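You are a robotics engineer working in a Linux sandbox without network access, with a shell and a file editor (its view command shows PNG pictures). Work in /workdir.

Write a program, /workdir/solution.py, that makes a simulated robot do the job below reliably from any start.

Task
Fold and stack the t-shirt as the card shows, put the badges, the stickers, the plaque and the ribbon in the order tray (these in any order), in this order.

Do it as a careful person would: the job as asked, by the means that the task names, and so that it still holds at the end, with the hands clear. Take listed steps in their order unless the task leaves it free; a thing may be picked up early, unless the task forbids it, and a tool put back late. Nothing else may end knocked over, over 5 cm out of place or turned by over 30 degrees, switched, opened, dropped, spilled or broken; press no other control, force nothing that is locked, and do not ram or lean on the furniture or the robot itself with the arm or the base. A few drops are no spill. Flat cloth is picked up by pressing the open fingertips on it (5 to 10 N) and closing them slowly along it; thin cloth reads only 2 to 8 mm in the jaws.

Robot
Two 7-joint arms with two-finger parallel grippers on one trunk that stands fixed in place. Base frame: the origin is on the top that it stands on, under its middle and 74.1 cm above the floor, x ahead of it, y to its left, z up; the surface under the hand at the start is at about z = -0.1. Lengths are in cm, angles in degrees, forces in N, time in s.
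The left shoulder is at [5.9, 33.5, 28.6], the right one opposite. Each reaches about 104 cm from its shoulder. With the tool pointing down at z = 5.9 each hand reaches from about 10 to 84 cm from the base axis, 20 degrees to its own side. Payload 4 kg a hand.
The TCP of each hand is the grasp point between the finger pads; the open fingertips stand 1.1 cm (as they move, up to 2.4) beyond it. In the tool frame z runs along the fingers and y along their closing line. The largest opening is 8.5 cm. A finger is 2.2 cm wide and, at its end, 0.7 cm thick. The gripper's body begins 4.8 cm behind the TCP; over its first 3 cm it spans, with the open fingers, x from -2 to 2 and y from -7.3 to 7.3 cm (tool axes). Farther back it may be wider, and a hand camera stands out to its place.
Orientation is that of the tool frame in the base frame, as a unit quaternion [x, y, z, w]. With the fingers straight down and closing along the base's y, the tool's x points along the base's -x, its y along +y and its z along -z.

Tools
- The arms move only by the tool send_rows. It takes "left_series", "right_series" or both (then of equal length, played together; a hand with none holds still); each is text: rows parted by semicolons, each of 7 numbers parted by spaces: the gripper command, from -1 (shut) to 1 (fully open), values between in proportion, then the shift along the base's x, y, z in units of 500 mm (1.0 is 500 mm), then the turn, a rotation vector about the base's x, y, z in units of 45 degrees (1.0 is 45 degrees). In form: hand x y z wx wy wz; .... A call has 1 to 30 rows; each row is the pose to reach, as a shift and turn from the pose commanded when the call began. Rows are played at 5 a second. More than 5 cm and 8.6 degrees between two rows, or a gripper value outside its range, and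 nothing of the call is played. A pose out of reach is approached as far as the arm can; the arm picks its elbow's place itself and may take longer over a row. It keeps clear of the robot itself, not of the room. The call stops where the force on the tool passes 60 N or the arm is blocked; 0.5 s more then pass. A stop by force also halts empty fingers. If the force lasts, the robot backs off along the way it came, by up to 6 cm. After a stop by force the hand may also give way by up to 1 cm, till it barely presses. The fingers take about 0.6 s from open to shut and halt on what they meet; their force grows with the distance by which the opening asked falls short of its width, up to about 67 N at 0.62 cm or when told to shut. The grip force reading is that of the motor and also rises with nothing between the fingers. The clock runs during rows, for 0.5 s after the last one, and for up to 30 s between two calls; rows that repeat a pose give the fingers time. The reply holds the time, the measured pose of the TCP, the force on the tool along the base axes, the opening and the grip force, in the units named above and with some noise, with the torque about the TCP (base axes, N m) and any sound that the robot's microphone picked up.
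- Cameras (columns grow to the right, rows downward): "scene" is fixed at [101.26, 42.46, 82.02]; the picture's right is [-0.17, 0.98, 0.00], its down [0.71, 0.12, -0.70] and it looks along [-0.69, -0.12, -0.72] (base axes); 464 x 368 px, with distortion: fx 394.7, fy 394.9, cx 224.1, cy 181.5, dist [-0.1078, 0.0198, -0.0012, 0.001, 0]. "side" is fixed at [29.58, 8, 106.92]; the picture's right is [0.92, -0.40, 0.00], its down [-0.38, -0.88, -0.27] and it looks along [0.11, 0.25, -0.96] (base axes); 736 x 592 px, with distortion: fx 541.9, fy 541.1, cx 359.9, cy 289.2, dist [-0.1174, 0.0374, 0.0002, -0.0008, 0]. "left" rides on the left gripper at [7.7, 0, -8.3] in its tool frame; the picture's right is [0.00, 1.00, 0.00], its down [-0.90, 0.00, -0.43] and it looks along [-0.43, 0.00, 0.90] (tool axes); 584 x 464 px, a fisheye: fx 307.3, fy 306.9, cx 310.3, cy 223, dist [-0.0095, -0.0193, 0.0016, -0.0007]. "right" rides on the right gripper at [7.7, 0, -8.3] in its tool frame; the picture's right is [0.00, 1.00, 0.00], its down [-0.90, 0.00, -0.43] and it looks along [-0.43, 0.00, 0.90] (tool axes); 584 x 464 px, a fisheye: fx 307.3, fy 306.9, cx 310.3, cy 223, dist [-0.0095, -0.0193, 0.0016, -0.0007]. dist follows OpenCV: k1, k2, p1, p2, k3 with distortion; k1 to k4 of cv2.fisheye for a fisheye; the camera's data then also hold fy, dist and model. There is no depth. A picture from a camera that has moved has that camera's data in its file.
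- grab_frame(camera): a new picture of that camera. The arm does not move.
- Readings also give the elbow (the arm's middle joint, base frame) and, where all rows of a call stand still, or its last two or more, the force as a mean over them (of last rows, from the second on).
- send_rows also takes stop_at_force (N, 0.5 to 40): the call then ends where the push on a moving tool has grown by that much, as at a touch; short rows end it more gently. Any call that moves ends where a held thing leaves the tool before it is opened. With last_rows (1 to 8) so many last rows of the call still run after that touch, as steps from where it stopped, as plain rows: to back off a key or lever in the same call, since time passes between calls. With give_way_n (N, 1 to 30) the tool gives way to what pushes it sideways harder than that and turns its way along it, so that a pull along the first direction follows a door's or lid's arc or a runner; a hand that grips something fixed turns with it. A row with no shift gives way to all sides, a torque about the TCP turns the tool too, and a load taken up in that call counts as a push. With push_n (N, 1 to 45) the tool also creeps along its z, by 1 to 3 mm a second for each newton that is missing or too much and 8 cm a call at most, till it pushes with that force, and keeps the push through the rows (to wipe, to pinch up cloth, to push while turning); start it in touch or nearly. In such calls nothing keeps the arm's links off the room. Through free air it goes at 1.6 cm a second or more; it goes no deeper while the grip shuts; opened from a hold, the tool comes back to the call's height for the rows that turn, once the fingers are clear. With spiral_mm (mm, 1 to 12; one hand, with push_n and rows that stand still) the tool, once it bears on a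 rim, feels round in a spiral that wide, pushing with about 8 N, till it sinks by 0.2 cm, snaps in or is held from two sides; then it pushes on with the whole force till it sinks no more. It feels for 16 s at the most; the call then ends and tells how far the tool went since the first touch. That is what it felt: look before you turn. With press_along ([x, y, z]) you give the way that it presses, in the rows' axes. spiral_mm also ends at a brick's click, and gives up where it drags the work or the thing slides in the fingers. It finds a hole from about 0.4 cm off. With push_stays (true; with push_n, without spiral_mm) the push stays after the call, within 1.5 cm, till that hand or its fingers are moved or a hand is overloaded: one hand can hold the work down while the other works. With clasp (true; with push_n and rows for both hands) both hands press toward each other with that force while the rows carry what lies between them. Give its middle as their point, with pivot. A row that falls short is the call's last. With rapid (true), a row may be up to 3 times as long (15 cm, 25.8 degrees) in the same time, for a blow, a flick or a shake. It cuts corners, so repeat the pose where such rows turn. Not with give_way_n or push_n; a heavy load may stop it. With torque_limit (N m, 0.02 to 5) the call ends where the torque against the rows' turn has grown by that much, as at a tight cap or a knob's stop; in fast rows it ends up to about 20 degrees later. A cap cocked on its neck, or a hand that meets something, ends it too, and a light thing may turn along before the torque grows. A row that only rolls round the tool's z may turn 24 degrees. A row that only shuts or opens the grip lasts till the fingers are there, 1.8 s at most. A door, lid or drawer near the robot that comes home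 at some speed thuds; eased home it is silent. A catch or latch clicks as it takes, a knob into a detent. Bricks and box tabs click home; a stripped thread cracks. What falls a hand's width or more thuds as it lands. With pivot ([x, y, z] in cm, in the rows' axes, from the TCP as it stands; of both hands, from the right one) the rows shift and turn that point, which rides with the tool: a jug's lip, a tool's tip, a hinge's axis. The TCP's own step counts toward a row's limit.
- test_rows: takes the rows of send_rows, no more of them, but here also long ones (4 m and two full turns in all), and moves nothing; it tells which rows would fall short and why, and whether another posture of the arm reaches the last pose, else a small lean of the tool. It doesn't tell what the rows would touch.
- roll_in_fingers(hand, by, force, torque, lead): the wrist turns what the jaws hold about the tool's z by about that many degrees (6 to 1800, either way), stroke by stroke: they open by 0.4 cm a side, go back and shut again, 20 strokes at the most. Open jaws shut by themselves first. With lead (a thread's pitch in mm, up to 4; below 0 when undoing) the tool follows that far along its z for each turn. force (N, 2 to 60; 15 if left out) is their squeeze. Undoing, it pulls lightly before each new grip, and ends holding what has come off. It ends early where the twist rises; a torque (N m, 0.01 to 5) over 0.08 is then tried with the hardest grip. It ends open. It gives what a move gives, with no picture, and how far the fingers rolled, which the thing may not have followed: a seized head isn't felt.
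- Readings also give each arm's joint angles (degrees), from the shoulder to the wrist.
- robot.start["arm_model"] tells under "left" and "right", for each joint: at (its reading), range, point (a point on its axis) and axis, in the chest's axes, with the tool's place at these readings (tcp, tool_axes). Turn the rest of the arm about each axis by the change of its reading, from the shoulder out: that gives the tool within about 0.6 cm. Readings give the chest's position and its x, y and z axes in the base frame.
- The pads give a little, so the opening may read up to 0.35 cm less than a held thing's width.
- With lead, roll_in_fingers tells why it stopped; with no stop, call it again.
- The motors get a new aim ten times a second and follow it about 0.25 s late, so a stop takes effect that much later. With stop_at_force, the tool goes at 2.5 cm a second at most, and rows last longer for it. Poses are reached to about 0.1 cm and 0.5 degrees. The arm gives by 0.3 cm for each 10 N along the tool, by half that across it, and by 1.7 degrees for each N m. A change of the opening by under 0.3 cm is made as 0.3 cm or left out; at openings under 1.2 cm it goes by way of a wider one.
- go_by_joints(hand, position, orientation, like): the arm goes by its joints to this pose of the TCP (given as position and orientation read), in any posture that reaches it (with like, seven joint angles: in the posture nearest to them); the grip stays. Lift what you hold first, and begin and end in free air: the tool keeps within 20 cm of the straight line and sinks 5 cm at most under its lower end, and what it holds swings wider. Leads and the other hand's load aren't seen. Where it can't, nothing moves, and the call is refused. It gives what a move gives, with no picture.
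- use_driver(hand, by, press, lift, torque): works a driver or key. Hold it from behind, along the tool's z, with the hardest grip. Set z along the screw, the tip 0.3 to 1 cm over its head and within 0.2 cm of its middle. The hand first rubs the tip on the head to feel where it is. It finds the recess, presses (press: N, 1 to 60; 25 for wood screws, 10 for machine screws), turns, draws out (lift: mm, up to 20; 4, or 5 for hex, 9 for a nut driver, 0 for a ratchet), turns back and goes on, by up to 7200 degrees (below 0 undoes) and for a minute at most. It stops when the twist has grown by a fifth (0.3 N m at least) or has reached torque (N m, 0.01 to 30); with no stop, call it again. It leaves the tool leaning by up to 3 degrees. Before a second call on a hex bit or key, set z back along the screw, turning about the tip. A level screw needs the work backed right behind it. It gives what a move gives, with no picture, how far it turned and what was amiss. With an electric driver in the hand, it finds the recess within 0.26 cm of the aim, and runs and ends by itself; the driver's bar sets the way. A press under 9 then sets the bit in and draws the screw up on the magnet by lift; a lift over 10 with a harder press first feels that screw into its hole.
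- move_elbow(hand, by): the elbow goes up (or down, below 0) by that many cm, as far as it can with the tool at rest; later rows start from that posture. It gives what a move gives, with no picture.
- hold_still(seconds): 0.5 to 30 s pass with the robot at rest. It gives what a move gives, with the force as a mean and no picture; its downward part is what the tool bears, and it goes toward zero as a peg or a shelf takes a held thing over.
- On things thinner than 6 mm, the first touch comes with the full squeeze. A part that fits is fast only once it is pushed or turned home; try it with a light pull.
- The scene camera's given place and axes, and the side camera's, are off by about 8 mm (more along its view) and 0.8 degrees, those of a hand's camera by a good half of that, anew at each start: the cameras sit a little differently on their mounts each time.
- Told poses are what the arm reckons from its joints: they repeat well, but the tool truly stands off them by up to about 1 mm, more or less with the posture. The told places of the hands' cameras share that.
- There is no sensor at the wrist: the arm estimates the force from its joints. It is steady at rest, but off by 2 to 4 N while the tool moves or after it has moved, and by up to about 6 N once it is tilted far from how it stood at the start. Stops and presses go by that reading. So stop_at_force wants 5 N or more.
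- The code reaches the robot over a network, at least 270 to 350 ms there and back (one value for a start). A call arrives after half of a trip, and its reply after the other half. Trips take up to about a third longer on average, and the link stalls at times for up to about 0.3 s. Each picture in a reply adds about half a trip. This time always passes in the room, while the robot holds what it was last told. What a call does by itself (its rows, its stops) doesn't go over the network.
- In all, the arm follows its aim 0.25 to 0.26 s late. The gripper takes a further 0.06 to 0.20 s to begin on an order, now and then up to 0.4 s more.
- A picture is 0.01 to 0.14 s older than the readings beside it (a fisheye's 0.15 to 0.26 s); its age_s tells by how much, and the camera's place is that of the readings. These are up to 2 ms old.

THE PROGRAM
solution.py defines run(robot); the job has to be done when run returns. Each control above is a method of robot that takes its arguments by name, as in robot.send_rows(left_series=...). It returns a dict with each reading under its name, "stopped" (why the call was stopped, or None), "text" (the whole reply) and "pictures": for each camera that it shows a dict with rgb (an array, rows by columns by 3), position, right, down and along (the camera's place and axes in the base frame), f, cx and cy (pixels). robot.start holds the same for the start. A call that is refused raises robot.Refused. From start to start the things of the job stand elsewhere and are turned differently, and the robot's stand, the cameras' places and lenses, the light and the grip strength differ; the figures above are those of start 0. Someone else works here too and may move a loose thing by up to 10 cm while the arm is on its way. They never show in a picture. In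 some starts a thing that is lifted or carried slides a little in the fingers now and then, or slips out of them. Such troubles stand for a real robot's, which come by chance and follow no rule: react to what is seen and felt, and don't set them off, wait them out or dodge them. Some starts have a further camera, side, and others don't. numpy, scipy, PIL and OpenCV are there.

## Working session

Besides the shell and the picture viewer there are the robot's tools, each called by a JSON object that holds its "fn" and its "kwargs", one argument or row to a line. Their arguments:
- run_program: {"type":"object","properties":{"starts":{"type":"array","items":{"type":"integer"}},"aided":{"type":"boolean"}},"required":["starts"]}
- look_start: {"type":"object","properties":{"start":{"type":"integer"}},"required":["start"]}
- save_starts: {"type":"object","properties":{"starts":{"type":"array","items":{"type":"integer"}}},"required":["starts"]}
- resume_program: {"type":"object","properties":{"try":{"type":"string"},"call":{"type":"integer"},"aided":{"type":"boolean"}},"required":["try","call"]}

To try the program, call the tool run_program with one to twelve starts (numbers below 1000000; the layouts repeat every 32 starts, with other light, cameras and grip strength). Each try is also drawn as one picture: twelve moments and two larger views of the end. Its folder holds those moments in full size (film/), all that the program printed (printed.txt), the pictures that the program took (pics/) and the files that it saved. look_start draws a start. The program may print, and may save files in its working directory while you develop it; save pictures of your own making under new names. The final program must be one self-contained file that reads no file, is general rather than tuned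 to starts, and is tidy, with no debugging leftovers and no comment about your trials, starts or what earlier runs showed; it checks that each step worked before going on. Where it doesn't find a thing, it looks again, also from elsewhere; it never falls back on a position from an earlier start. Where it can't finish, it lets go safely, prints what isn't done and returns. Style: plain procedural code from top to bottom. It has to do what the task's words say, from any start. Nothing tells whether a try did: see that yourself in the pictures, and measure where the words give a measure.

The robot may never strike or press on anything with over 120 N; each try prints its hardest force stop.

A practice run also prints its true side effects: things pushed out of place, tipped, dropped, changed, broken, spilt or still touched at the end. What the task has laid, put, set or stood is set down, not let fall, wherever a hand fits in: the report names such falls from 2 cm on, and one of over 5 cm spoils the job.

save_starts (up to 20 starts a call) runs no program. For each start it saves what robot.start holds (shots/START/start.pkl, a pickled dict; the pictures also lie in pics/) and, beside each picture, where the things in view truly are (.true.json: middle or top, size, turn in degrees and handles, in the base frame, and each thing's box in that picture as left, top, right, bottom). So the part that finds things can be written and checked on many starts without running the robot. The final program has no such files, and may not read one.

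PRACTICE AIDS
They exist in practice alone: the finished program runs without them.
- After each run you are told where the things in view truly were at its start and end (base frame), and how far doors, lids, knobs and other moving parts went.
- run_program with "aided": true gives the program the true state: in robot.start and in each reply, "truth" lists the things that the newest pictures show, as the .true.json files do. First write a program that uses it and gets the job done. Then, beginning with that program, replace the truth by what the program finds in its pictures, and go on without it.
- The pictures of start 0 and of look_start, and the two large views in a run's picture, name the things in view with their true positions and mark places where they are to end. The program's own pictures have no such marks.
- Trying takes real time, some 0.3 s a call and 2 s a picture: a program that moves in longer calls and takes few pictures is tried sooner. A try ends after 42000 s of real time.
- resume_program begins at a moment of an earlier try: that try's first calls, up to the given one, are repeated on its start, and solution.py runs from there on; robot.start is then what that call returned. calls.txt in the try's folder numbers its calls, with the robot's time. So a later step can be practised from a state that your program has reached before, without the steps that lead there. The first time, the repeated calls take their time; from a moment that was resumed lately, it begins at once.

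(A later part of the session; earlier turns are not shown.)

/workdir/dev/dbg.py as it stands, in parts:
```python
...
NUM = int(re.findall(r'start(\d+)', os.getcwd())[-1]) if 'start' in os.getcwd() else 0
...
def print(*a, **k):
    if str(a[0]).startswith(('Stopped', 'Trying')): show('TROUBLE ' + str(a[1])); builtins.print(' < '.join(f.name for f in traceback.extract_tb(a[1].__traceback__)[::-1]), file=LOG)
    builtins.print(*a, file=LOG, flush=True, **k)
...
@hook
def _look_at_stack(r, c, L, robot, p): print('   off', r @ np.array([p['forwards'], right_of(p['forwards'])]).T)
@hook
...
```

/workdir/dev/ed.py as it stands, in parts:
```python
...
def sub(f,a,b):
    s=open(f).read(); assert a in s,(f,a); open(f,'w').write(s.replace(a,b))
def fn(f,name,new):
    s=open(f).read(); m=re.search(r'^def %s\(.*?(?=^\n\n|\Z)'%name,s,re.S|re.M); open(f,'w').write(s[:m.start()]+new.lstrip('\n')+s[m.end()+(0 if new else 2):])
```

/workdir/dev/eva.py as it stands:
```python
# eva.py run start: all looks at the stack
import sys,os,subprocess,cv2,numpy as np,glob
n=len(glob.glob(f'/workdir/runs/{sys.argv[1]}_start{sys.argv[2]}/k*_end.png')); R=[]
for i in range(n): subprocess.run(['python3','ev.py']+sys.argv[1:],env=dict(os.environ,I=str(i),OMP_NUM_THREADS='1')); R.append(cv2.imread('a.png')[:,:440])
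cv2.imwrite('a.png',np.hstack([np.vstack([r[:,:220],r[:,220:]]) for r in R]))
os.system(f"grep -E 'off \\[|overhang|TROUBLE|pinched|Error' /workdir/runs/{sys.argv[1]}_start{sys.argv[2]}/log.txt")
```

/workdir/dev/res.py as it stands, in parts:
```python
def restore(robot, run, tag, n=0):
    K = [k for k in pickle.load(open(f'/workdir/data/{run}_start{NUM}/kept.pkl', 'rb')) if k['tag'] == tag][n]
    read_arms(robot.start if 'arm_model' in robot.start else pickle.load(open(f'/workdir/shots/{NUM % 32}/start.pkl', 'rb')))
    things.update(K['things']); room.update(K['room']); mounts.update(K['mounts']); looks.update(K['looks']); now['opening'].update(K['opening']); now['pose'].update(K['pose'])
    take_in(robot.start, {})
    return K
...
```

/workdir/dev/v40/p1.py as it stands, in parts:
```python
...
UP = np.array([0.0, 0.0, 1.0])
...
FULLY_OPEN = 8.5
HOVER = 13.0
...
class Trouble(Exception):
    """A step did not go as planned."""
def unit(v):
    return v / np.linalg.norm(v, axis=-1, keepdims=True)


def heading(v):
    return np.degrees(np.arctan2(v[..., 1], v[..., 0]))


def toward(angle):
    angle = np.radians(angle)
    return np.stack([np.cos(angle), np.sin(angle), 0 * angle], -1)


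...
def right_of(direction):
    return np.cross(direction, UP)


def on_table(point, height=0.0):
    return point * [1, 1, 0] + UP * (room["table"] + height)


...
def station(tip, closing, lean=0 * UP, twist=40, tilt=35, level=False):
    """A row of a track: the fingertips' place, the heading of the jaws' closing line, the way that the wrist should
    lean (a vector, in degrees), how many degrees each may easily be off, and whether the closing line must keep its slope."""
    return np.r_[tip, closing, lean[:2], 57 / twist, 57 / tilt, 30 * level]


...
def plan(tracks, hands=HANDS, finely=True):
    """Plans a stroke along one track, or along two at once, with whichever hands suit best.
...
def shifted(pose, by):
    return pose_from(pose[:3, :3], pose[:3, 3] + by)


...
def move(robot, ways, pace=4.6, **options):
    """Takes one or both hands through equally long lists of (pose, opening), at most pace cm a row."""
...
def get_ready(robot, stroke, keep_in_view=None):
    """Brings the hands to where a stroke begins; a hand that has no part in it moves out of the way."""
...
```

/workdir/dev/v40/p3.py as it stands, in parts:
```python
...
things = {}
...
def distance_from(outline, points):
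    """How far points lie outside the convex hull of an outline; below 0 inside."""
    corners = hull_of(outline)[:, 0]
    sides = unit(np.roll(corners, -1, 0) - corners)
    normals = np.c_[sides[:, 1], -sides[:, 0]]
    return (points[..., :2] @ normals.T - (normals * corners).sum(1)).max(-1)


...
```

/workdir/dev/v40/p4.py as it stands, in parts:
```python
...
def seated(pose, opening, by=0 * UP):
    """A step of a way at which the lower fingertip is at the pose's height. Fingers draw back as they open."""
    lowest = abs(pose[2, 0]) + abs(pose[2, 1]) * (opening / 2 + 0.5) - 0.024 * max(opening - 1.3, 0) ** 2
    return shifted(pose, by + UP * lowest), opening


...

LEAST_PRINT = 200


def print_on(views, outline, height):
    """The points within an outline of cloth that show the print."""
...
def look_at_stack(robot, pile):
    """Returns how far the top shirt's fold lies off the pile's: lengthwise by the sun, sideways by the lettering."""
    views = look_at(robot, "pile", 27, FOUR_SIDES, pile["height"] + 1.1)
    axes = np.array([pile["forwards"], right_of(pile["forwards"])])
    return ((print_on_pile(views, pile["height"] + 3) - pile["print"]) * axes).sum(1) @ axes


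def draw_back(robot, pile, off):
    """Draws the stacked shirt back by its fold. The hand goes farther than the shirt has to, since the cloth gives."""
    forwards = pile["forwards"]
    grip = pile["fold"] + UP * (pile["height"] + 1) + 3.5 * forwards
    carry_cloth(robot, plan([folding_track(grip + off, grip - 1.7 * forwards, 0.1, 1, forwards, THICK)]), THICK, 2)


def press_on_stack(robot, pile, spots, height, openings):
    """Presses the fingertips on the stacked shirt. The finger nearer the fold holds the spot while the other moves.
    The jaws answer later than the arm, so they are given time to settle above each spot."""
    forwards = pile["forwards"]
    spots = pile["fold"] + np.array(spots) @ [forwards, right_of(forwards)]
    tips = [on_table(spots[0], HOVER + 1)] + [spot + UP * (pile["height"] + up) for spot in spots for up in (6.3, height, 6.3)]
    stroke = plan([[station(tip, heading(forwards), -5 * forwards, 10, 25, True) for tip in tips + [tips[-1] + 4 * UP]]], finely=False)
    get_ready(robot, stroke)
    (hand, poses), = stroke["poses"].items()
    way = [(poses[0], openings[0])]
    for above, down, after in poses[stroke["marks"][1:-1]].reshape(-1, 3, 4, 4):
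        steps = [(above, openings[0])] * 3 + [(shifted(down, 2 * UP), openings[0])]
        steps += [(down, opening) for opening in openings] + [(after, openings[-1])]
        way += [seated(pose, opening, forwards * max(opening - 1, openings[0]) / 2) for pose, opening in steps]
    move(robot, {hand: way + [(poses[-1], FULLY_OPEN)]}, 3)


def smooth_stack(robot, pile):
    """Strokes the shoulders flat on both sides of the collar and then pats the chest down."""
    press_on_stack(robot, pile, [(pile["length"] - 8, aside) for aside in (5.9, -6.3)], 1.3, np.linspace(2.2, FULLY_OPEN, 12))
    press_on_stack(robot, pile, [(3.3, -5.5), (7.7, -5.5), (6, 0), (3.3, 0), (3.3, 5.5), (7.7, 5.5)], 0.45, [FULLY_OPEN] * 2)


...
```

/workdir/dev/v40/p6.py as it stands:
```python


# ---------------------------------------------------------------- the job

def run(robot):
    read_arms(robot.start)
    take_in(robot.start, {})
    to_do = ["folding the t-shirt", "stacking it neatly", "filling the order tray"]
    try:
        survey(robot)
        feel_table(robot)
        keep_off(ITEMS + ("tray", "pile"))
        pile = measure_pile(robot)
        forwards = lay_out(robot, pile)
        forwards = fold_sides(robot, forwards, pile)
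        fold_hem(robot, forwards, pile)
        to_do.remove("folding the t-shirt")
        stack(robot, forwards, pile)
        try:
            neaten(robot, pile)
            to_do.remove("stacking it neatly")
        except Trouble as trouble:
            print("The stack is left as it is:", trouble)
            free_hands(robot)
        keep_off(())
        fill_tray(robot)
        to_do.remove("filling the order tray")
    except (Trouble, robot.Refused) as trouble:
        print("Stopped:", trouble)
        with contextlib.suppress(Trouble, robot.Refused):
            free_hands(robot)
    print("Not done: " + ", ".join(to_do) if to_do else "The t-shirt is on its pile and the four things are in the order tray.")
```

```bash
cd /workdir/dev; cat ed.py; cat > x.py <<'EOF'
from ed import *
fn('p4.py','press_on_stack','''def press_on_stack(robot, pile, spots, height, openings, shift=0 * UP):
    """Presses the fingertips on the stacked shirt. The finger nearer the fold holds the spot, or slides it by a shift,
    while the other moves. The jaws answer later than the arm, so they are given time to settle above each spot."""
    forwards = pile["forwards"]
    spots = pile["fold"] + np.array(spots) @ [forwards, right_of(forwards)]
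    tips = [on_table(spots[0], HOVER + 1)] + [spot + UP * (pile["height"] + up) for spot in spots for up in (6.3, height, 6.3)]
    stroke = plan([[station(tip, heading(forwards), -5 * forwards, 10, 25, True) for tip in tips + [tips[-1] + 4 * UP]]], finely=False)
    get_ready(robot, stroke)
    (hand, poses), = stroke["poses"].items()
    way = [(poses[0], openings[0])]
    for above, down, after in poses[stroke["marks"][1:-1]].reshape(-1, 3, 4, 4):
        steps = [(above, openings[0])] * 3 + [(shifted(down, 2 * UP), openings[0])]
        steps += [(shifted(down, by), opening) for by, opening in zip(np.linspace(0, shift, len(openings)), openings)]
        steps += [(shifted(after, shift), openings[-1])]
        way += [seated(pose, opening, forwards * max(opening - 1, openings[0]) / 2) for pose, opening in steps]
    move(robot, {hand: way + [(poses[-1], FULLY_OPEN)]}, 3)
''')
sub('p4.py','(5.9, -6.3)], 1.3,','(5.9, -6.3)], 2.0,')
fn('p4.py','neaten','''def overhang(pile):
    """Which way the stacked shirt stands out over the pile's edges, and by how much more than a loose fold does anyway."""
    sides = toward(heading(pile["forwards"]) + np.arange(0, 360, 90))
    return np.maximum((things["pile"] @ sides.T).max(0) - (pile["outline"] @ sides.T).max(0) - 0.6, 0) @ sides


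def neaten(robot, pile):
    """Draws or slides the stacked shirt back if it overhangs and smooths it. It has to end face up and within the pile's edges."""
    off = look_at_stack(robot, pile)
    for _ in range(3):
        out = overhang(pile)
        if off @ pile["forwards"] > 2:
            draw_back(robot, pile, off)
        elif np.linalg.norm(out) > 0.7:
            press_on_stack(robot, pile, [(4.5, -3 * unit(out) @ right_of(pile["forwards"]))], 0.7, [FULLY_OPEN] * 7, -out - unit(out))
        smooth_stack(robot, pile)
        off = look_at_stack(robot, pile)
        if np.linalg.norm(overhang(pile)) < 0.9:
            break
    if np.linalg.norm(off) > 2.5 or distance_from(pile["outline"], things["pile"]).max() > 2.5:
        raise Trouble("the shirt does not lie square on the pile")
''')
sub('dbg.py',"print('   off', r @ np.array([p['forwards'], right_of(p['forwards'])]).T)","f = p['forwards']; W = np.array([-f, f, -right_of(f), right_of(f)]); print('   off', r @ W[1::2].T, 'overhang', (things['pile'] @ W.T).max(0) - (p['outline'] @ W.T).max(0))")
EOF
python3 x.py; cat > e29.py <<'EOF'
def run2(robot):
    pile = restore(robot, {80: '031', 1026: '037', 1030: '037'}.get(NUM, '040'), 'end')['pile']
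    if NUM == 1026:
        press_on_stack(robot, pile, [(pile["length"] - 8, aside) for aside in (5.9, -6.3)], 1.3, np.linspace(2.2, FULLY_OPEN, 12))
    neaten(robot, pile)
EOF
bash mk.sh p1.py p2.py p3.py p4.py p5.py p6.py dbg.py res.py e29.py; tail -32 p4.py | head -12
```

```text
import re
def sub(f,a,b):
    s=open(f).read(); assert a in s,(f,a); open(f,'w').write(s.replace(a,b))
def fn(f,name,new):
    s=open(f).read(); m=re.search(r'^def %s\(.*?(?=^\n\n|\Z)'%name,s,re.S|re.M); open(f,'w').write(s[:m.start()]+new.lstrip('\n')+s[m.end()+(0 if new else 2):])
        steps += [(shifted(after, shift), openings[-1])]
        way += [seated(pose, opening, forwards * max(opening - 1, openings[0]) / 2) for pose, opening in steps]
    move(robot, {hand: way + [(poses[-1], FULLY_OPEN)]}, 3)


def smooth_stack(robot, pile):
    """Strokes the shoulders flat on both sides of the collar and then pats the chest down."""
    press_on_stack(robot, pile, [(pile["length"] - 8, aside) for aside in (5.9, -6.3)], 2.0, np.linspace(2.2, FULLY_OPEN, 12))
    press_on_stack(robot, pile, [(3.3, -5.5), (7.7, -5.5), (6, 0), (3.3, 0), (3.3, 5.5), (7.7, 5.5)], 0.45, [FULLY_OPEN] * 2)


def overhang(pile):
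```

{"fn": "resume_program", "kwargs": {
  "try": "037_start1026",
  "call": 141,
  "aided": true
}}

```text
start 1026: the program ran to its end; ended at 499 s after 28 calls; force stops 0; side effects: none; picture: runs/044_start1026/film.png
truly, at the start (base frame, cm): green t-shirt middle [28.9, -10.1, 2.8], its own corners (two of the hem, then the upper outer ends) [[22.2, -14.3, -0.2], [28.1, -10.1, -0.2], [38.0, -16.4, -0.3], [20.4, -6.0, -0.3]], the middle of its top edge [37.3, -8.1, 0.1], 21% lying open; badges middle [42.1, -34.4, 1.1], turned 48.0 degrees; order tray top [61.6, -28.7, 0.0], turned -43.0 degrees; stickers middle [48.3, -39.1, 1.3], turned -83.0 degrees; plaque middle [51.3, -47.1, 0.6], turned 42.0 degrees; ribbon middle [55.8, -53.7, 0.9], turned 13.0 degrees; folded green t-shirt middle [32.6, -54.6, 2.6]; folded green t-shirt middle [32.5, -53.7, 0.6]; order tray middle [61.6, -28.7, 1.2], turned -43.0 degrees
truly, at the end (base frame, cm): green t-shirt middle [31.9, -55.3, 4.3], its own corners (two of the hem, then the upper outer ends) [[37.1, -44.3, 4.7], [41.5, -50.4, 5.3], [31.4, -51.1, 4.0], [35.5, -58.1, 5.0]], the middle of its top edge [40.8, -49.5, 5.0], 29% lying open; badges middle [42.1, -34.4, 1.1], turned 48.0 degrees; order tray top [61.6, -28.7, 0.0], turned -43.0 degrees; stickers middle [48.3, -39.1, 1.3], turned -83.0 degrees; plaque middle [51.3, -47.1, 0.6], turned 42.0 degrees; ribbon middle [55.8, -53.7, 0.9], turned 13.0 degrees; folded green t-shirt middle [32.6, -54.6, 2.3]; folded green t-shirt middle [32.5, -53.7, 0.5]
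```

```bash
cd /workdir/dev; OMP_NUM_THREADS=1 python3 eva.py 044 1026
```

```text
1026 corners (3.2,-10.8) (0.5,8.0) (20.4,9.9) (22.1,-9.4) neck (22.3,1.7) hem (21.7,-3.9) (20.5,3.6) top 7.1
1026 corners (1.8,-10.2) (-0.8,8.2) (19.8,10.0) (21.8,-9.3) neck (20.3,2.5) hem (21.4,-3.8) (20.2,3.6) top 6.8
   off [ 1.8 -0.9] overhang [-0.1  2.4  2.   1.1]
   off [-0.5 -0.2] overhang [1.  0.4 1.2 2. ]
```

View /workdir/dev/a.png

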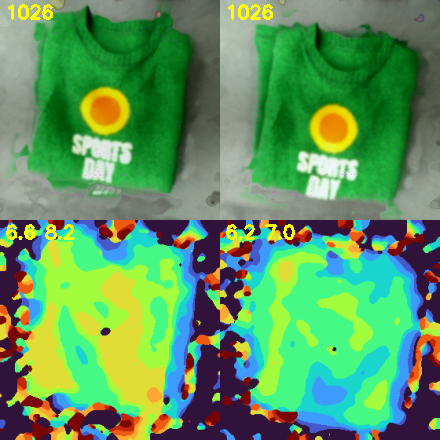

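```bash
cd /workdir/dev; cat > x.py <<'EOF'
from ed import *
fn('p4.py','overhang','''def overhang(pile):
    """How far the stacked shirt stands out over the pile's edges at most, and on which side."""
    sides = toward(heading(pile["forwards"]) + np.arange(0, 360, 90))
    beyond = (things["pile"] @ sides.T).max(0) - (pile["outline"] @ sides.T).max(0)
    return beyond.max(), sides[beyond.argmax()]
''')
fn('p4.py','neaten','''def neaten(robot, pile):
    """Draws or slides the stacked shirt back if it overhangs and smooths it. It has to end face up and within the pile's edges."""
    off = look_at_stack(robot, pile)
    beyond, side = overhang(pile)
    for _ in range(2):
        if off @ pile["forwards"] > 1.5:
            draw_back(robot, pile, off)
        elif beyond > EDGES_WITHIN:
            press_on_stack(robot, pile, [(3.5, -3 * side @ right_of(pile["forwards"]))], 0.7, [FULLY_OPEN] * 6, (0.3 - beyond) * side)
        smooth_stack(robot, pile)
        off = look_at_stack(robot, pile)
        beyond, side = overhang(pile)
        if beyond < EDGES_WITHIN:
            break
    if max(np.linalg.norm(off), beyond) > NEAT_WITHIN:
        raise Trouble("the shirt does not lie square on the pile")
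''')
sub('p4.py','LEAST_PRINT = 200\n','''LEAST_PRINT = 200
# The shirt is set right where it is off the pile's edges by more than the card allows; beyond the second figure it is not neat.
EDGES_WITHIN, NEAT_WITHIN = 1.7, 2.5
''')
EOF
python3 x.py; bash mk.sh p1.py p2.py p3.py p4.py p5.py p6.py dbg.py res.py e29.py
```

```text
(no output)
```

{"fn": "resume_program", "kwargs": {
  "try": "040_start3095",
  "call": 168,
  "aided": true
}}

```text
start 3095: the program ran to its end; ended at 556 s after 25 calls; force stops 0; side effects: none; picture: runs/045_start3095/film.png
truly, at the start (base frame, cm): green t-shirt middle [17.3, -16.9, 2.6], its own corners (two of the hem, then the upper outer ends) [[11.2, -22.0, -0.4], [16.5, -17.0, -0.4], [27.1, -21.9, -0.4], [8.3, -14.0, -0.4]], the middle of its top edge [25.4, -13.8, 0.0], 21% lying open; badges middle [45.8, -33.3, 1.0], turned 41.0 degrees; order tray top [64.9, -27.3, -0.2], turned -23.0 degrees; stickers middle [42.0, -41.0, 1.2], turned -42.0 degrees; plaque middle [50.9, -43.3, 0.5], turned 67.0 degrees; ribbon middle [47.5, -64.3, 0.7], turned -175.0 degrees; folded green t-shirt middle [32.7, -54.7, 2.5]; folded green t-shirt middle [32.6, -53.8, 0.5]
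truly, at the end (base frame, cm): green t-shirt middle [32.4, -56.1, 4.2], its own corners (two of the hem, then the upper outer ends) [[34.3, -44.6, 4.0], [42.2, -53.1, 4.3], [33.2, -56.2, 4.4], [35.1, -57.9, 4.9]], the middle of its top edge [38.7, -48.4, 3.9], 27% lying open; badges middle [45.8, -33.3, 1.0], turned 41.0 degrees; order tray top [64.9, -27.3, -0.2], turned -23.0 degrees; stickers middle [42.0, -41.0, 1.2], turned -42.0 degrees; plaque middle [50.9, -43.3, 0.5], turned 67.0 degrees; ribbon middle [47.5, -64.3, 0.7], turned -175.0 degrees; folded green t-shirt middle [32.6, -54.6, 2.2]; folded green t-shirt middle [32.5, -53.8, 0.4]
```

```bash
cd /workdir/dev; OMP_NUM_THREADS=1 python3 eva.py 045 3095
```

```text
3095 corners (0.1,-7.8) (0.8,10.8) (19.9,9.6) (20.6,-7.3) neck (19.7,0.8) hem (19.6,-5.2) (18.3,5.8) top 9.1
3095 corners (0.0,-8.7) (0.2,10.1) (19.4,10.0) (20.4,-7.5) neck (19.7,0.3) hem (19.4,-5.5) (18.6,6.0) top 7.6
   off [0.2 1.6] overhang [ 0.5 -0.1 -0.   2.4]
   off [0.2 0.6] overhang [0.5 0.  0.2 1.6]
```

View /workdir/dev/a.png

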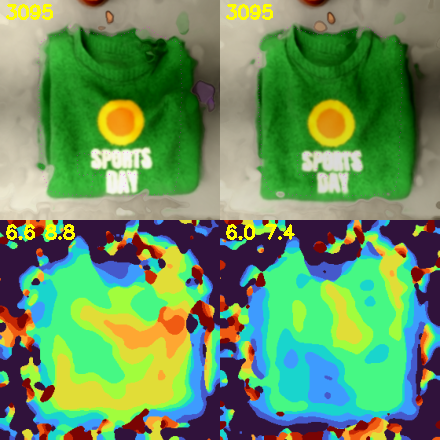

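```bash
cd /workdir/dev; bash mk.sh p1.py p2.py p3.py p4.py p5.py p6.py; mkdir -p v46; cp p?.py v46/; md5sum ../solution.py; python3 -m pyflakes ../solution.py 2>&1 | head; awk 'length>150' ../solution.py | wc -l
```

```text
163937bfcc9dd604ab6b84fe866e0c9f  ../solution.py
python3.13: No module named pyflakes
0
```

{"fn": "run_program", "kwargs": {
  "starts": [4096,4098,4100,4102,4105,4107,4112,4114,4117,4119,4121,4125]
}}

```text
start 4096: the program ran to its end; ended at 810 s after 319 calls; force stops 0; side effects: none; picture: runs/046_start4096/film.png
truly, at the start (base frame, cm): green t-shirt middle [19.3, 19.2, 3.1], its own corners (two of the hem, then the upper outer ends) [[25.7, 14.5, 0.1], [19.6, 18.5, 0.1], [21.8, 30.0, 0.0], [18.6, 9.8, 0.0]], the middle of its top edge [14.3, 26.3, 0.4], 21% lying open; badges middle [38.5, 32.8, 1.2], turned 133.0 degrees; order tray top [33.2, 52.4, 0.4], turned 56.0 degrees; stickers middle [63.5, 36.4, 1.7], turned 133.0 degrees; plaque middle [49.9, 39.4, 0.9], turned 130.0 degrees; ribbon middle [60.0, 41.8, 1.2], turned -51.0 degrees; folded green t-shirt middle [57.1, 21.8, 2.9]; order tray middle [33.2, 52.4, 1.5], turned 56.0 degrees; folded green t-shirt middle [56.2, 21.8, 0.9]
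truly, at the end (base frame, cm): green t-shirt middle [56.9, 21.6, 4.9], its own corners (two of the hem, then the upper outer ends) [[47.4, 26.7, 5.0], [53.6, 29.7, 5.6], [54.3, 20.8, 5.1], [59.2, 26.0, 5.0]], the middle of its top edge [49.6, 29.1, 4.7], 26% lying open; badges middle [39.0, 56.3, 1.7], turned 56.0 degrees; order tray top [33.2, 52.4, 0.4], turned 56.0 degrees; stickers middle [33.9, 58.6, 2.1], turned 129.0 degrees; plaque middle [34.5, 49.7, 1.3], turned 146.0 degrees; ribbon middle [28.9, 53.0, 1.6], turned -25.0 degrees; order tray middle [33.2, 52.4, 1.5], turned 56.0 degrees
The t-shirt is on its pile and the four things are in the order tray.

start 4098: the program ran to its end; ended at 823 s after 322 calls; force stops 0; side effects: none; picture: runs/046_start4098/film.png
truly, at the start (base frame, cm): green t-shirt middle [28.9, -10.1, 2.8], its own corners (two of the hem, then the upper outer ends) [[22.2, -14.3, -0.2], [28.1, -10.1, -0.2], [38.0, -16.4, -0.3], [20.4, -6.0, -0.3]], the middle of its top edge [37.3, -8.1, 0.1], 21% lying open; badges middle [42.1, -34.4, 1.1], turned 48.0 degrees; order tray top [61.6, -28.7, 0.0], turned -43.0 degrees; stickers middle [48.3, -39.1, 1.3], turned -83.0 degrees; plaque middle [51.3, -47.1, 0.6], turned 42.0 degrees; ribbon middle [55.8, -53.7, 0.9], turned 13.0 degrees; folded green t-shirt middle [32.6, -54.6, 2.6]; folded green t-shirt middle [32.5, -53.7, 0.6]; order tray middle [61.6, -28.7, 1.2], turned -43.0 degrees
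truly, at the end (base frame, cm): green t-shirt middle [31.5, -55.2, 4.5], its own corners (two of the hem, then the upper outer ends) [[33.6, -43.5, 4.9], [40.7, -51.6, 4.8], [30.7, -54.7, 4.3], [31.7, -55.9, 5.7]], the middle of its top edge [38.2, -46.9, 4.3], 27% lying open; badges middle [63.4, -34.4, 1.5], turned 47.0 degrees; order tray top [61.7, -28.7, 0.0], turned -43.0 degrees; stickers middle [67.7, -29.0, 1.7], turned -61.0 degrees; plaque middle [58.3, -29.7, 1.0], turned 47.0 degrees; ribbon middle [61.9, -24.2, 1.3], turned 12.0 degrees; order tray middle [61.7, -28.7, 1.2], turned -43.0 degrees
The t-shirt is on its pile and the four things are in the order tray.

start 4100: the program ran to its end; ended at 988 s after 399 calls; force stops 0; side effects: none; picture: runs/046_start4100/film.png
truly, at the start (base frame, cm): green t-shirt middle [25.9, -9.2, 3.0], its own corners (two of the hem, then the upper outer ends) [[19.2, -13.4, 0.0], [25.2, -9.2, 0.0], [35.0, -15.5, -0.1], [17.4, -5.1, -0.1]], the middle of its top edge [34.4, -7.2, 0.3], 20% lying open; badges middle [39.7, -28.0, 1.2], turned 68.0 degrees; order tray top [55.4, -17.9, 0.2], turned -34.0 degrees; stickers middle [47.0, -34.1, 1.5], turned -37.0 degrees; plaque middle [56.1, -37.3, 0.8], turned -30.0 degrees; ribbon middle [53.3, -51.1, 1.1], turned 151.0 degrees; folded green t-shirt middle [36.1, -48.9, 2.8]; order tray middle [55.4, -17.9, 1.3], turned -34.0 degrees; folded green t-shirt middle [35.9, -48.0, 0.8]
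truly, at the end (base frame, cm): green t-shirt middle [35.2, -49.1, 4.7], its own corners (two of the hem, then the upper outer ends) [[38.2, -38.8, 5.1], [44.2, -42.7, 5.1], [37.6, -49.8, 4.7], [38.6, -50.7, 5.7]], the middle of its top edge [41.6, -40.6, 5.7], 27% lying open; badges middle [58.3, -24.4, 1.6], turned 57.0 degrees; order tray top [55.5, -17.9, 0.2], turned -34.0 degrees; stickers middle [62.1, -18.6, 1.9], turned -24.0 degrees; plaque middle [53.0, -20.3, 1.2], turned -34.0 degrees; ribbon middle [57.6, -15.4, 1.5], turned 132.0 degrees; order tray middle [55.5, -17.9, 1.3], turned -34.0 degrees; folded green t-shirt middle [36.1, -48.9, 2.6]; folded green t-shirt middle [35.9, -48.0, 0.8]
The t-shirt is on its pile and the four things are in the order tray.

start 4102: the program ran to its end; ended at 1093 s after 445 calls; force stops 0; side effects: none; picture: runs/046_start4102/film.png
truly, at the start (base frame, cm): green t-shirt middle [29.8, -18.4, 2.9], its own corners (two of the hem, then the upper outer ends) [[25.1, -24.9, -0.1], [29.1, -18.7, -0.1], [40.6, -20.8, -0.2], [20.4, -17.8, -0.2]], the middle of its top edge [36.8, -13.3, 0.3], 21% lying open; badges middle [38.9, -35.8, 1.2], turned 31.0 degrees; order tray top [60.3, -35.5, 0.1], turned -52.0 degrees; stickers middle [44.0, -42.2, 1.4], turned 25.0 degrees; plaque middle [52.0, -47.9, 0.8], turned 136.0 degrees; ribbon middle [57.5, -56.3, 1.0], turned 39.0 degrees; folded green t-shirt middle [32.8, -55.8, 2.7]; folded green t-shirt middle [32.8, -54.9, 0.7]; order tray middle [60.3, -35.5, 1.1], turned -52.0 degrees
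truly, at the end (base frame, cm): green t-shirt middle [31.4, -56.2, 4.6], its own corners (two of the hem, then the upper outer ends) [[36.1, -47.3, 4.7], [40.5, -51.1, 5.4], [30.9, -55.2, 4.3], [28.4, -54.0, 5.0]], the middle of its top edge [39.8, -49.1, 4.7], 27% lying open; badges middle [60.6, -41.9, 1.6], turned 38.0 degrees; order tray top [60.3, -35.5, 0.1], turned -52.0 degrees; stickers middle [65.9, -37.0, 1.8], turned 34.0 degrees; plaque middle [56.9, -36.5, 1.2], turned 129.0 degrees; ribbon middle [62.1, -32.4, 1.3], turned 3.0 degrees; order tray middle [60.3, -35.5, 1.1], turned -52.0 degrees; folded green t-shirt middle [32.8, -55.8, 2.5]; folded green t-shirt middle [32.8, -54.9, 0.7]
Trying again: the plaque has been moved
The t-shirt is on its pile and the four things are in the order tray.

start 4105: the program ran to its end; ended at 947 s after 377 calls; force stops 0; side effects: none; picture: runs/046_start4105/film.png
truly, at the start (base frame, cm): green t-shirt middle [18.6, -3.4, 3.0], its own corners (two of the hem, then the upper outer ends) [[14.1, -9.9, 0.0], [17.9, -3.7, 0.0], [29.4, -5.6, -0.1], [9.2, -3.0, -0.1]], the middle of its top edge [25.6, 1.8, 0.3], 21% lying open; badges middle [39.7, -29.8, 1.2], turned 23.0 degrees; order tray top [53.8, -18.9, 0.2], turned -26.0 degrees; stickers middle [44.0, -36.6, 1.5], turned -54.0 degrees; plaque middle [50.6, -41.0, 0.9], turned 40.0 degrees; ribbon middle [55.4, -47.6, 1.1], turned -51.0 degrees; folded green t-shirt middle [28.2, -47.9, 2.8]; folded green t-shirt middle [28.1, -47.0, 0.8]; order tray middle [53.8, -18.9, 1.4], turned -26.0 degrees
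truly, at the end (base frame, cm): green t-shirt middle [26.5, -48.2, 4.8], its own corners (two of the hem, then the upper outer ends) [[29.9, -38.2, 4.5], [36.5, -44.9, 4.5], [27.2, -47.1, 5.1], [29.2, -49.3, 6.0]], the middle of its top edge [34.9, -40.7, 4.0], 27% lying open; badges middle [59.0, -24.0, 1.6], turned 63.0 degrees; order tray top [54.4, -19.5, 0.2], turned -27.0 degrees; stickers middle [53.3, -20.7, 1.9], turned -51.0 degrees; plaque middle [49.8, -14.5, 1.3], turned 63.0 degrees; ribbon middle [58.5, -17.2, 1.5], turned -62.0 degrees; order tray middle [54.4, -19.5, 1.4], turned -27.0 degrees
The t-shirt is on its pile and the four things are in the order tray.

start 4107: the program ran to its end; ended at 890 s after 365 calls; force stops 0; side effects: none; picture: runs/046_start4107/film.png
truly, at the start (base frame, cm): green t-shirt middle [29.7, -10.0, 3.2], its own corners (two of the hem, then the upper outer ends) [[22.7, -13.8, 0.1], [28.9, -10.0, 0.1], [38.3, -16.9, 0.1], [21.5, -5.4, 0.1]], the middle of its top edge [38.2, -8.6, 0.5], 20% lying open; badges middle [31.3, -39.1, 1.4], turned 3.0 degrees; order tray top [49.4, -43.9, 0.4], turned -87.0 degrees; stickers middle [35.2, -47.8, 1.5], turned -79.0 degrees; plaque middle [33.4, -57.0, 1.0], turned -25.0 degrees; ribbon middle [23.9, -64.1, 1.3], turned -82.0 degrees; order tray middle [49.4, -43.9, 1.4], turned -87.0 degrees; folded green t-shirt middle [13.1, -50.7, 3.0]; folded green t-shirt middle [13.6, -50.1, 1.0]
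truly, at the end (base frame, cm): green t-shirt middle [12.6, -50.6, 5.0], its own corners (two of the hem, then the upper outer ends) [[22.9, -45.7, 5.1], [22.6, -51.6, 5.0], [12.7, -48.0, 5.1], [14.8, -53.8, 5.4]], the middle of its top edge [22.3, -49.6, 4.8], 27% lying open; badges middle [46.7, -50.1, 1.8], turned 3.0 degrees; order tray top [49.4, -43.9, 0.4], turned -87.0 degrees; stickers middle [53.8, -49.6, 1.9], turned -82.0 degrees; plaque middle [46.3, -42.7, 1.3], turned 3.0 degrees; ribbon middle [53.3, -42.2, 1.7], turned -49.0 degrees; order tray middle [49.4, -43.9, 1.4], turned -87.0 degrees; folded green t-shirt middle [13.0, -50.8, 2.8]; folded green t-shirt middle [13.6, -50.1, 0.9]
The t-shirt is on its pile and the four things are in the order tray.

start 4112: the program ran to its end; ended at 842 s after 335 calls; force stops 0; side effects: none; picture: runs/046_start4112/film.png
truly, at the start (base frame, cm): green t-shirt middle [34.4, -19.9, 3.0], its own corners (two of the hem, then the upper outer ends) [[28.9, -25.7, -0.1], [33.6, -20.1, -0.1], [44.7, -23.6, -0.1], [25.1, -18.1, -0.1]], the middle of its top edge [42.0, -15.8, 0.3], 21% lying open; badges middle [44.7, -41.9, 1.2], turned 38.0 degrees; order tray top [63.7, -36.2, 0.2], turned -16.0 degrees; stickers middle [50.9, -46.0, 1.4], turned -49.0 degrees; plaque middle [54.7, -52.5, 0.8], turned 34.0 degrees; ribbon middle [57.9, -60.0, 1.2], turned 59.0 degrees; folded green t-shirt middle [35.6, -59.1, 2.8]; folded green t-shirt middle [35.6, -58.3, 0.8]; order tray middle [63.7, -36.2, 1.3], turned -16.0 degrees
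truly, at the end (base frame, cm): green t-shirt middle [33.9, -59.6, 4.6], its own corners (two of the hem, then the upper outer ends) [[39.2, -50.5, 5.3], [42.6, -56.2, 4.8], [33.8, -60.7, 4.8], [32.7, -58.1, 4.3]], the middle of its top edge [41.2, -52.4, 5.1], 25% lying open; badges middle [67.9, -39.4, 1.6], turned -16.0 degrees; order tray top [63.7, -36.2, 0.2], turned -16.0 degrees; stickers middle [69.5, -34.4, 1.8], turned -65.0 degrees; plaque middle [60.1, -37.7, 1.2], turned -16.0 degrees; ribbon middle [62.2, -32.7, 1.6], turned 58.0 degrees; order tray middle [63.7, -36.2, 1.3], turned -16.0 degrees; folded green t-shirt middle [35.6, -59.1, 2.6]; folded green t-shirt middle [35.6, -58.3, 0.7]
The t-shirt is on its pile and the four things are in the order tray.

start 4114: the program ran to its end; ended at 926 s after 362 calls; force stops 0; side effects: none; picture: runs/046_start4114/film.png
truly, at the start (base frame, cm): green t-shirt middle [26.5, -27.5, 2.8], its own corners (two of the hem, then the upper outer ends) [[18.6, -28.1, -0.2], [25.8, -27.2, -0.2], [31.6, -37.3, -0.3], [20.9, -19.9, -0.3]], the middle of its top edge [34.9, -29.6, 0.2], 20% lying open; badges middle [28.6, -56.7, 1.0], turned -3.0 degrees; order tray top [43.7, -60.9, 0.0], turned -86.0 degrees; stickers middle [20.1, -53.4, 1.2], turned -105.0 degrees; plaque middle [27.0, -70.4, 0.7], turned -1.0 degrees; ribbon middle [28.1, -64.5, 0.9], turned -100.0 degrees; folded green t-shirt middle [2.7, -61.3, 2.6]; folded green t-shirt middle [3.3, -60.7, 0.6]; order tray middle [43.7, -60.9, 1.1], turned -86.0 degrees
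truly, at the end (base frame, cm): green t-shirt middle [1.9, -61.4, 4.5], its own corners (two of the hem, then the upper outer ends) [[12.4, -59.3, 4.6], [11.4, -64.7, 4.7], [3.8, -57.1, 4.4], [1.6, -61.5, 4.5]], the middle of its top edge [11.6, -62.0, 5.5], 27% lying open; badges middle [41.9, -66.8, 1.4], turned 4.0 degrees; order tray top [43.7, -60.9, 0.0], turned -86.0 degrees; stickers middle [41.8, -60.9, 1.5], turned 166.0 degrees; plaque middle [46.1, -55.4, 1.0], turned 4.0 degrees; ribbon middle [47.6, -62.3, 1.3], turned -156.0 degrees; order tray middle [43.7, -60.9, 1.1], turned -86.0 degrees
The t-shirt is on its pile and the four things are in the order tray.

start 4117: the program ran to its end; ended at 858 s after 348 calls; force stops 0; side effects: none; picture: runs/046_start4117/film.png
truly, at the start (base frame, cm): green t-shirt middle [32.7, -23.8, 3.1], its own corners (two of the hem, then the upper outer ends) [[30.9, -31.5, 0.1], [32.2, -24.3, 0.1], [43.6, -21.8, 0.0], [23.8, -26.9, 0.0]], the middle of its top edge [37.3, -16.4, 0.4], 20% lying open; badges middle [62.9, -64.4, 1.3], turned -144.0 degrees; order tray top [65.0, -24.9, 0.3], turned -24.0 degrees; stickers middle [51.3, -38.7, 1.6], turned -9.0 degrees; plaque middle [63.7, -48.8, 0.9], turned 40.0 degrees; ribbon middle [74.6, -46.8, 1.3], turned -157.0 degrees; folded green t-shirt middle [48.3, -59.0, 2.9]; folded green t-shirt middle [48.1, -58.1, 0.9]; order tray middle [65.0, -24.9, 1.4], turned -24.0 degrees
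truly, at the end (base frame, cm): green t-shirt middle [47.6, -59.7, 4.8], its own corners (two of the hem, then the upper outer ends) [[50.2, -48.9, 4.9], [54.5, -53.7, 5.0], [49.8, -62.3, 4.4], [45.2, -57.4, 4.6]], the middle of its top edge [53.8, -51.6, 4.5], 26% lying open; badges middle [70.2, -29.3, 1.7], turned 156.0 degrees; order tray top [65.1, -24.8, 0.3], turned -24.0 degrees; stickers middle [72.3, -23.7, 2.0], turned -18.0 degrees; plaque middle [62.2, -26.4, 1.3], turned 66.0 degrees; ribbon middle [65.5, -20.7, 1.7], turned -157.0 degrees; order tray middle [65.1, -24.8, 1.4], turned -24.0 degrees; folded green t-shirt middle [48.3, -58.9, 2.7]
The t-shirt is on its pile and the four things are in the order tray.

start 4119: the program ran to its end; ended at 943 s after 397 calls; force stops 0; side effects: none; picture: runs/046_start4119/film.png
truly, at the start (base frame, cm): green t-shirt middle [17.3, -16.9, 2.6], its own corners (two of the hem, then the upper outer ends) [[11.2, -22.0, -0.4], [16.5, -17.0, -0.4], [27.1, -21.9, -0.4], [8.3, -14.0, -0.4]], the middle of its top edge [25.4, -13.8, 0.0], 21% lying open; badges middle [45.8, -33.3, 1.0], turned 41.0 degrees; order tray top [64.9, -27.3, -0.2], turned -23.0 degrees; stickers middle [42.0, -41.0, 1.2], turned -42.0 degrees; plaque middle [50.9, -43.3, 0.5], turned 67.0 degrees; ribbon middle [47.5, -64.3, 0.7], turned -175.0 degrees; folded green t-shirt middle [32.7, -54.7, 2.5]; folded green t-shirt middle [32.6, -53.8, 0.5]
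truly, at the end (base frame, cm): green t-shirt middle [31.9, -55.0, 4.3], its own corners (two of the hem, then the upper outer ends) [[36.5, -44.3, 4.6], [40.8, -50.5, 4.5], [29.8, -53.3, 4.4], [35.8, -56.1, 4.7]], the middle of its top edge [39.8, -47.8, 4.7], 27% lying open; badges middle [68.4, -31.4, 1.3], turned 67.0 degrees; order tray top [64.9, -27.3, -0.2], turned -23.0 degrees; stickers middle [63.4, -28.3, 1.5], turned 40.0 degrees; plaque middle [69.7, -24.9, 0.9], turned -23.0 degrees; ribbon middle [60.2, -22.9, 1.1], turned 175.0 degrees; order tray middle [64.9, -27.3, 0.9], turned -23.0 degrees
Trying again: the plaque has been moved
Trying again: the plaque has been moved
Trying again: the plaque has been moved
The t-shirt is on its pile and the four things are in the order tray.

start 4121: the program ran to its end; ended at 1043 s after 410 calls; force stops 0; side effects: none; picture: runs/046_start4121/film.png
truly, at the start (base frame, cm): green t-shirt middle [30.9, -13.2, 2.7], its own corners (two of the hem, then the upper outer ends) [[23.2, -15.0, -0.4], [30.2, -13.0, -0.4], [37.4, -22.2, -0.4], [24.3, -6.6, -0.4]], the middle of its top edge [39.6, -14.1, 0.0], 21% lying open; badges middle [25.4, -42.5, 0.9], turned -7.0 degrees; order tray top [44.2, -52.2, -0.1], turned -115.0 degrees; stickers middle [25.2, -51.6, 1.2], turned -89.0 degrees; plaque middle [24.6, -58.0, 0.5], turned -2.0 degrees; ribbon middle [22.5, -67.1, 0.8], turned -120.0 degrees; folded green t-shirt middle [6.8, -52.7, 2.5]; folded green t-shirt middle [7.3, -52.1, 0.5]; order tray middle [44.2, -52.2, 1.1], turned -115.0 degrees
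truly, at the end (base frame, cm): green t-shirt middle [7.1, -52.7, 3.7], its own corners (two of the hem, then the upper outer ends) [[15.9, -49.6, 1.1], [15.0, -55.8, 1.4], [6.0, -51.0, 4.4], [7.2, -53.1, 4.3]], the middle of its top edge [16.0, -51.3, 0.7], 24% lying open; badges middle [41.7, -55.4, 1.3], turned -25.0 degrees; order tray top [44.3, -52.2, -0.1], turned -115.0 degrees; stickers middle [43.4, -49.4, 1.6], turned -99.0 degrees; plaque middle [49.7, -47.6, 0.9], turned 65.0 degrees; ribbon middle [43.5, -61.0, 1.2], turned -85.0 degrees; order tray middle [44.3, -52.2, 1.1], turned -115.0 degrees
The stack is left as it is: the shirt does not lie square on the pile
Not done: stacking it neatly

start 4125: the program ran to its end; ended at 840 s after 320 calls; force stops 0; side effects: none; picture: runs/046_start4125/film.png
truly, at the start (base frame, cm): green t-shirt middle [23.4, -7.9, 2.5], its own corners (two of the hem, then the upper outer ends) [[19.8, -15.0, -0.5], [22.8, -8.3, -0.5], [34.4, -8.7, -0.6], [14.0, -8.7, -0.6]], the middle of its top edge [29.7, -1.9, -0.1], 21% lying open; badges middle [43.1, -33.8, 0.7], turned 52.0 degrees; order tray top [60.6, -28.6, -0.3], turned -36.0 degrees; stickers middle [48.1, -40.0, 0.8], turned -55.0 degrees; plaque middle [50.3, -46.3, 0.3], turned 48.0 degrees; ribbon middle [57.6, -49.4, 0.7], turned 180.0 degrees; folded green t-shirt middle [33.1, -55.3, 2.3]; folded green t-shirt middle [33.1, -54.4, 0.3]
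truly, at the end (base frame, cm): green t-shirt middle [31.5, -56.5, 4.2], its own corners (two of the hem, then the upper outer ends) [[35.6, -45.7, 3.9], [40.5, -52.9, 4.3], [30.2, -55.2, 4.2], [31.5, -57.3, 5.2]], the middle of its top edge [38.6, -48.8, 4.9], 26% lying open; badges middle [62.5, -33.7, 1.1], turned 53.0 degrees; order tray top [60.6, -28.6, -0.3], turned -36.0 degrees; stickers middle [66.7, -28.1, 1.2], turned -106.0 degrees; plaque middle [56.6, -29.9, 0.7], turned 54.0 degrees; ribbon middle [60.7, -24.4, 1.1], turned -171.0 degrees; order tray middle [60.6, -28.6, 0.8], turned -36.0 degrees; folded green t-shirt middle [33.2, -55.2, 2.1]
The t-shirt is on its pile and the four things are in the order tray.
```

```bash
cd /workdir/dev; for d in ../runs/046_start*; do b=$(basename $d); mkdir -p ../data/$b; cp -r $d/pics $d/calls.txt ../data/$b/; done; OMP_NUM_THREADS=1 python3 fin.py 046
```

```text
4096 print off [ 1.1 -0.6] overhang fold/neck/left/right: first [ 0.  -0.2 -0.1  0.3] last [-0.4  1.5  0.1  0.2] pile [21.3 18.1]
4098 print off [-0.2 -0.5] overhang fold/neck/left/right: first [ 0.6 -0.3  1.4  0.6] last [ 0.6 -0.2  1.5  0.7] pile [21.5 18.1]
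4100 print off [ 0.  -0.4] overhang fold/neck/left/right: first [-0.   0.2  0.8  0.4] last [0.1 0.6 0.7 0.1] pile [21.6 18.3]
4102 print off [-0.5 -0.1] overhang fold/neck/left/right: first [0.4 0.1 1.2 0.2] last [0.5 0.2 0.8 0. ] pile [21.6 18.4]
4105 print off [ 0.3 -0.8] overhang fold/neck/left/right: first [0.9 0.4 1.6 0.2] last [0.9 0.3 1.2 0.2] pile [21.6 18.2]
4107 print off [-0.6  0. ] overhang fold/neck/left/right: first [-0.6  5.8  1.4  0.5] last [-0.   0.3  1.   0.8] pile [21.6 18.3]
4112 print off [-0.9 -0.8] overhang fold/neck/left/right: first [ 0.8 -0.6  0.9 -0.4] last [ 0.9 -0.4  0.9 -0.5] pile [21.4 18.2]
4114 print off [-0.3  0.2] overhang fold/neck/left/right: first [-0.6  2.6  0.4  0.4] last [0.4 0.3 0.2 0.9] pile [21.3 18.2]
4117 print off [-0.2  0.4] overhang fold/neck/left/right: first [ 0.1 -0.3  0.1  0.1] last [0.3 0.3 0.1 0.1] pile [21.6 18.4]
4119 print off [-0.1 -0.4] overhang fold/neck/left/right: first [0.3 0.4 1.3 0.4] last [0.4 0.6 1.2 0.4] pile [21.6 18.3]
4121 print off [1.6 0. ] overhang fold/neck/left/right: first [-0.7  8.5  0.1  1.1] last [ 5.2 -1.7 -0.1  0.7] pile [21.5 18.2]
4125 print off [-1.4 -0.7] overhang fold/neck/left/right: first [ 0.9 -0.6  0.4  0.1] last [ 1.2 -0.7  0.4  0.1] pile [21.6 18.2]
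```

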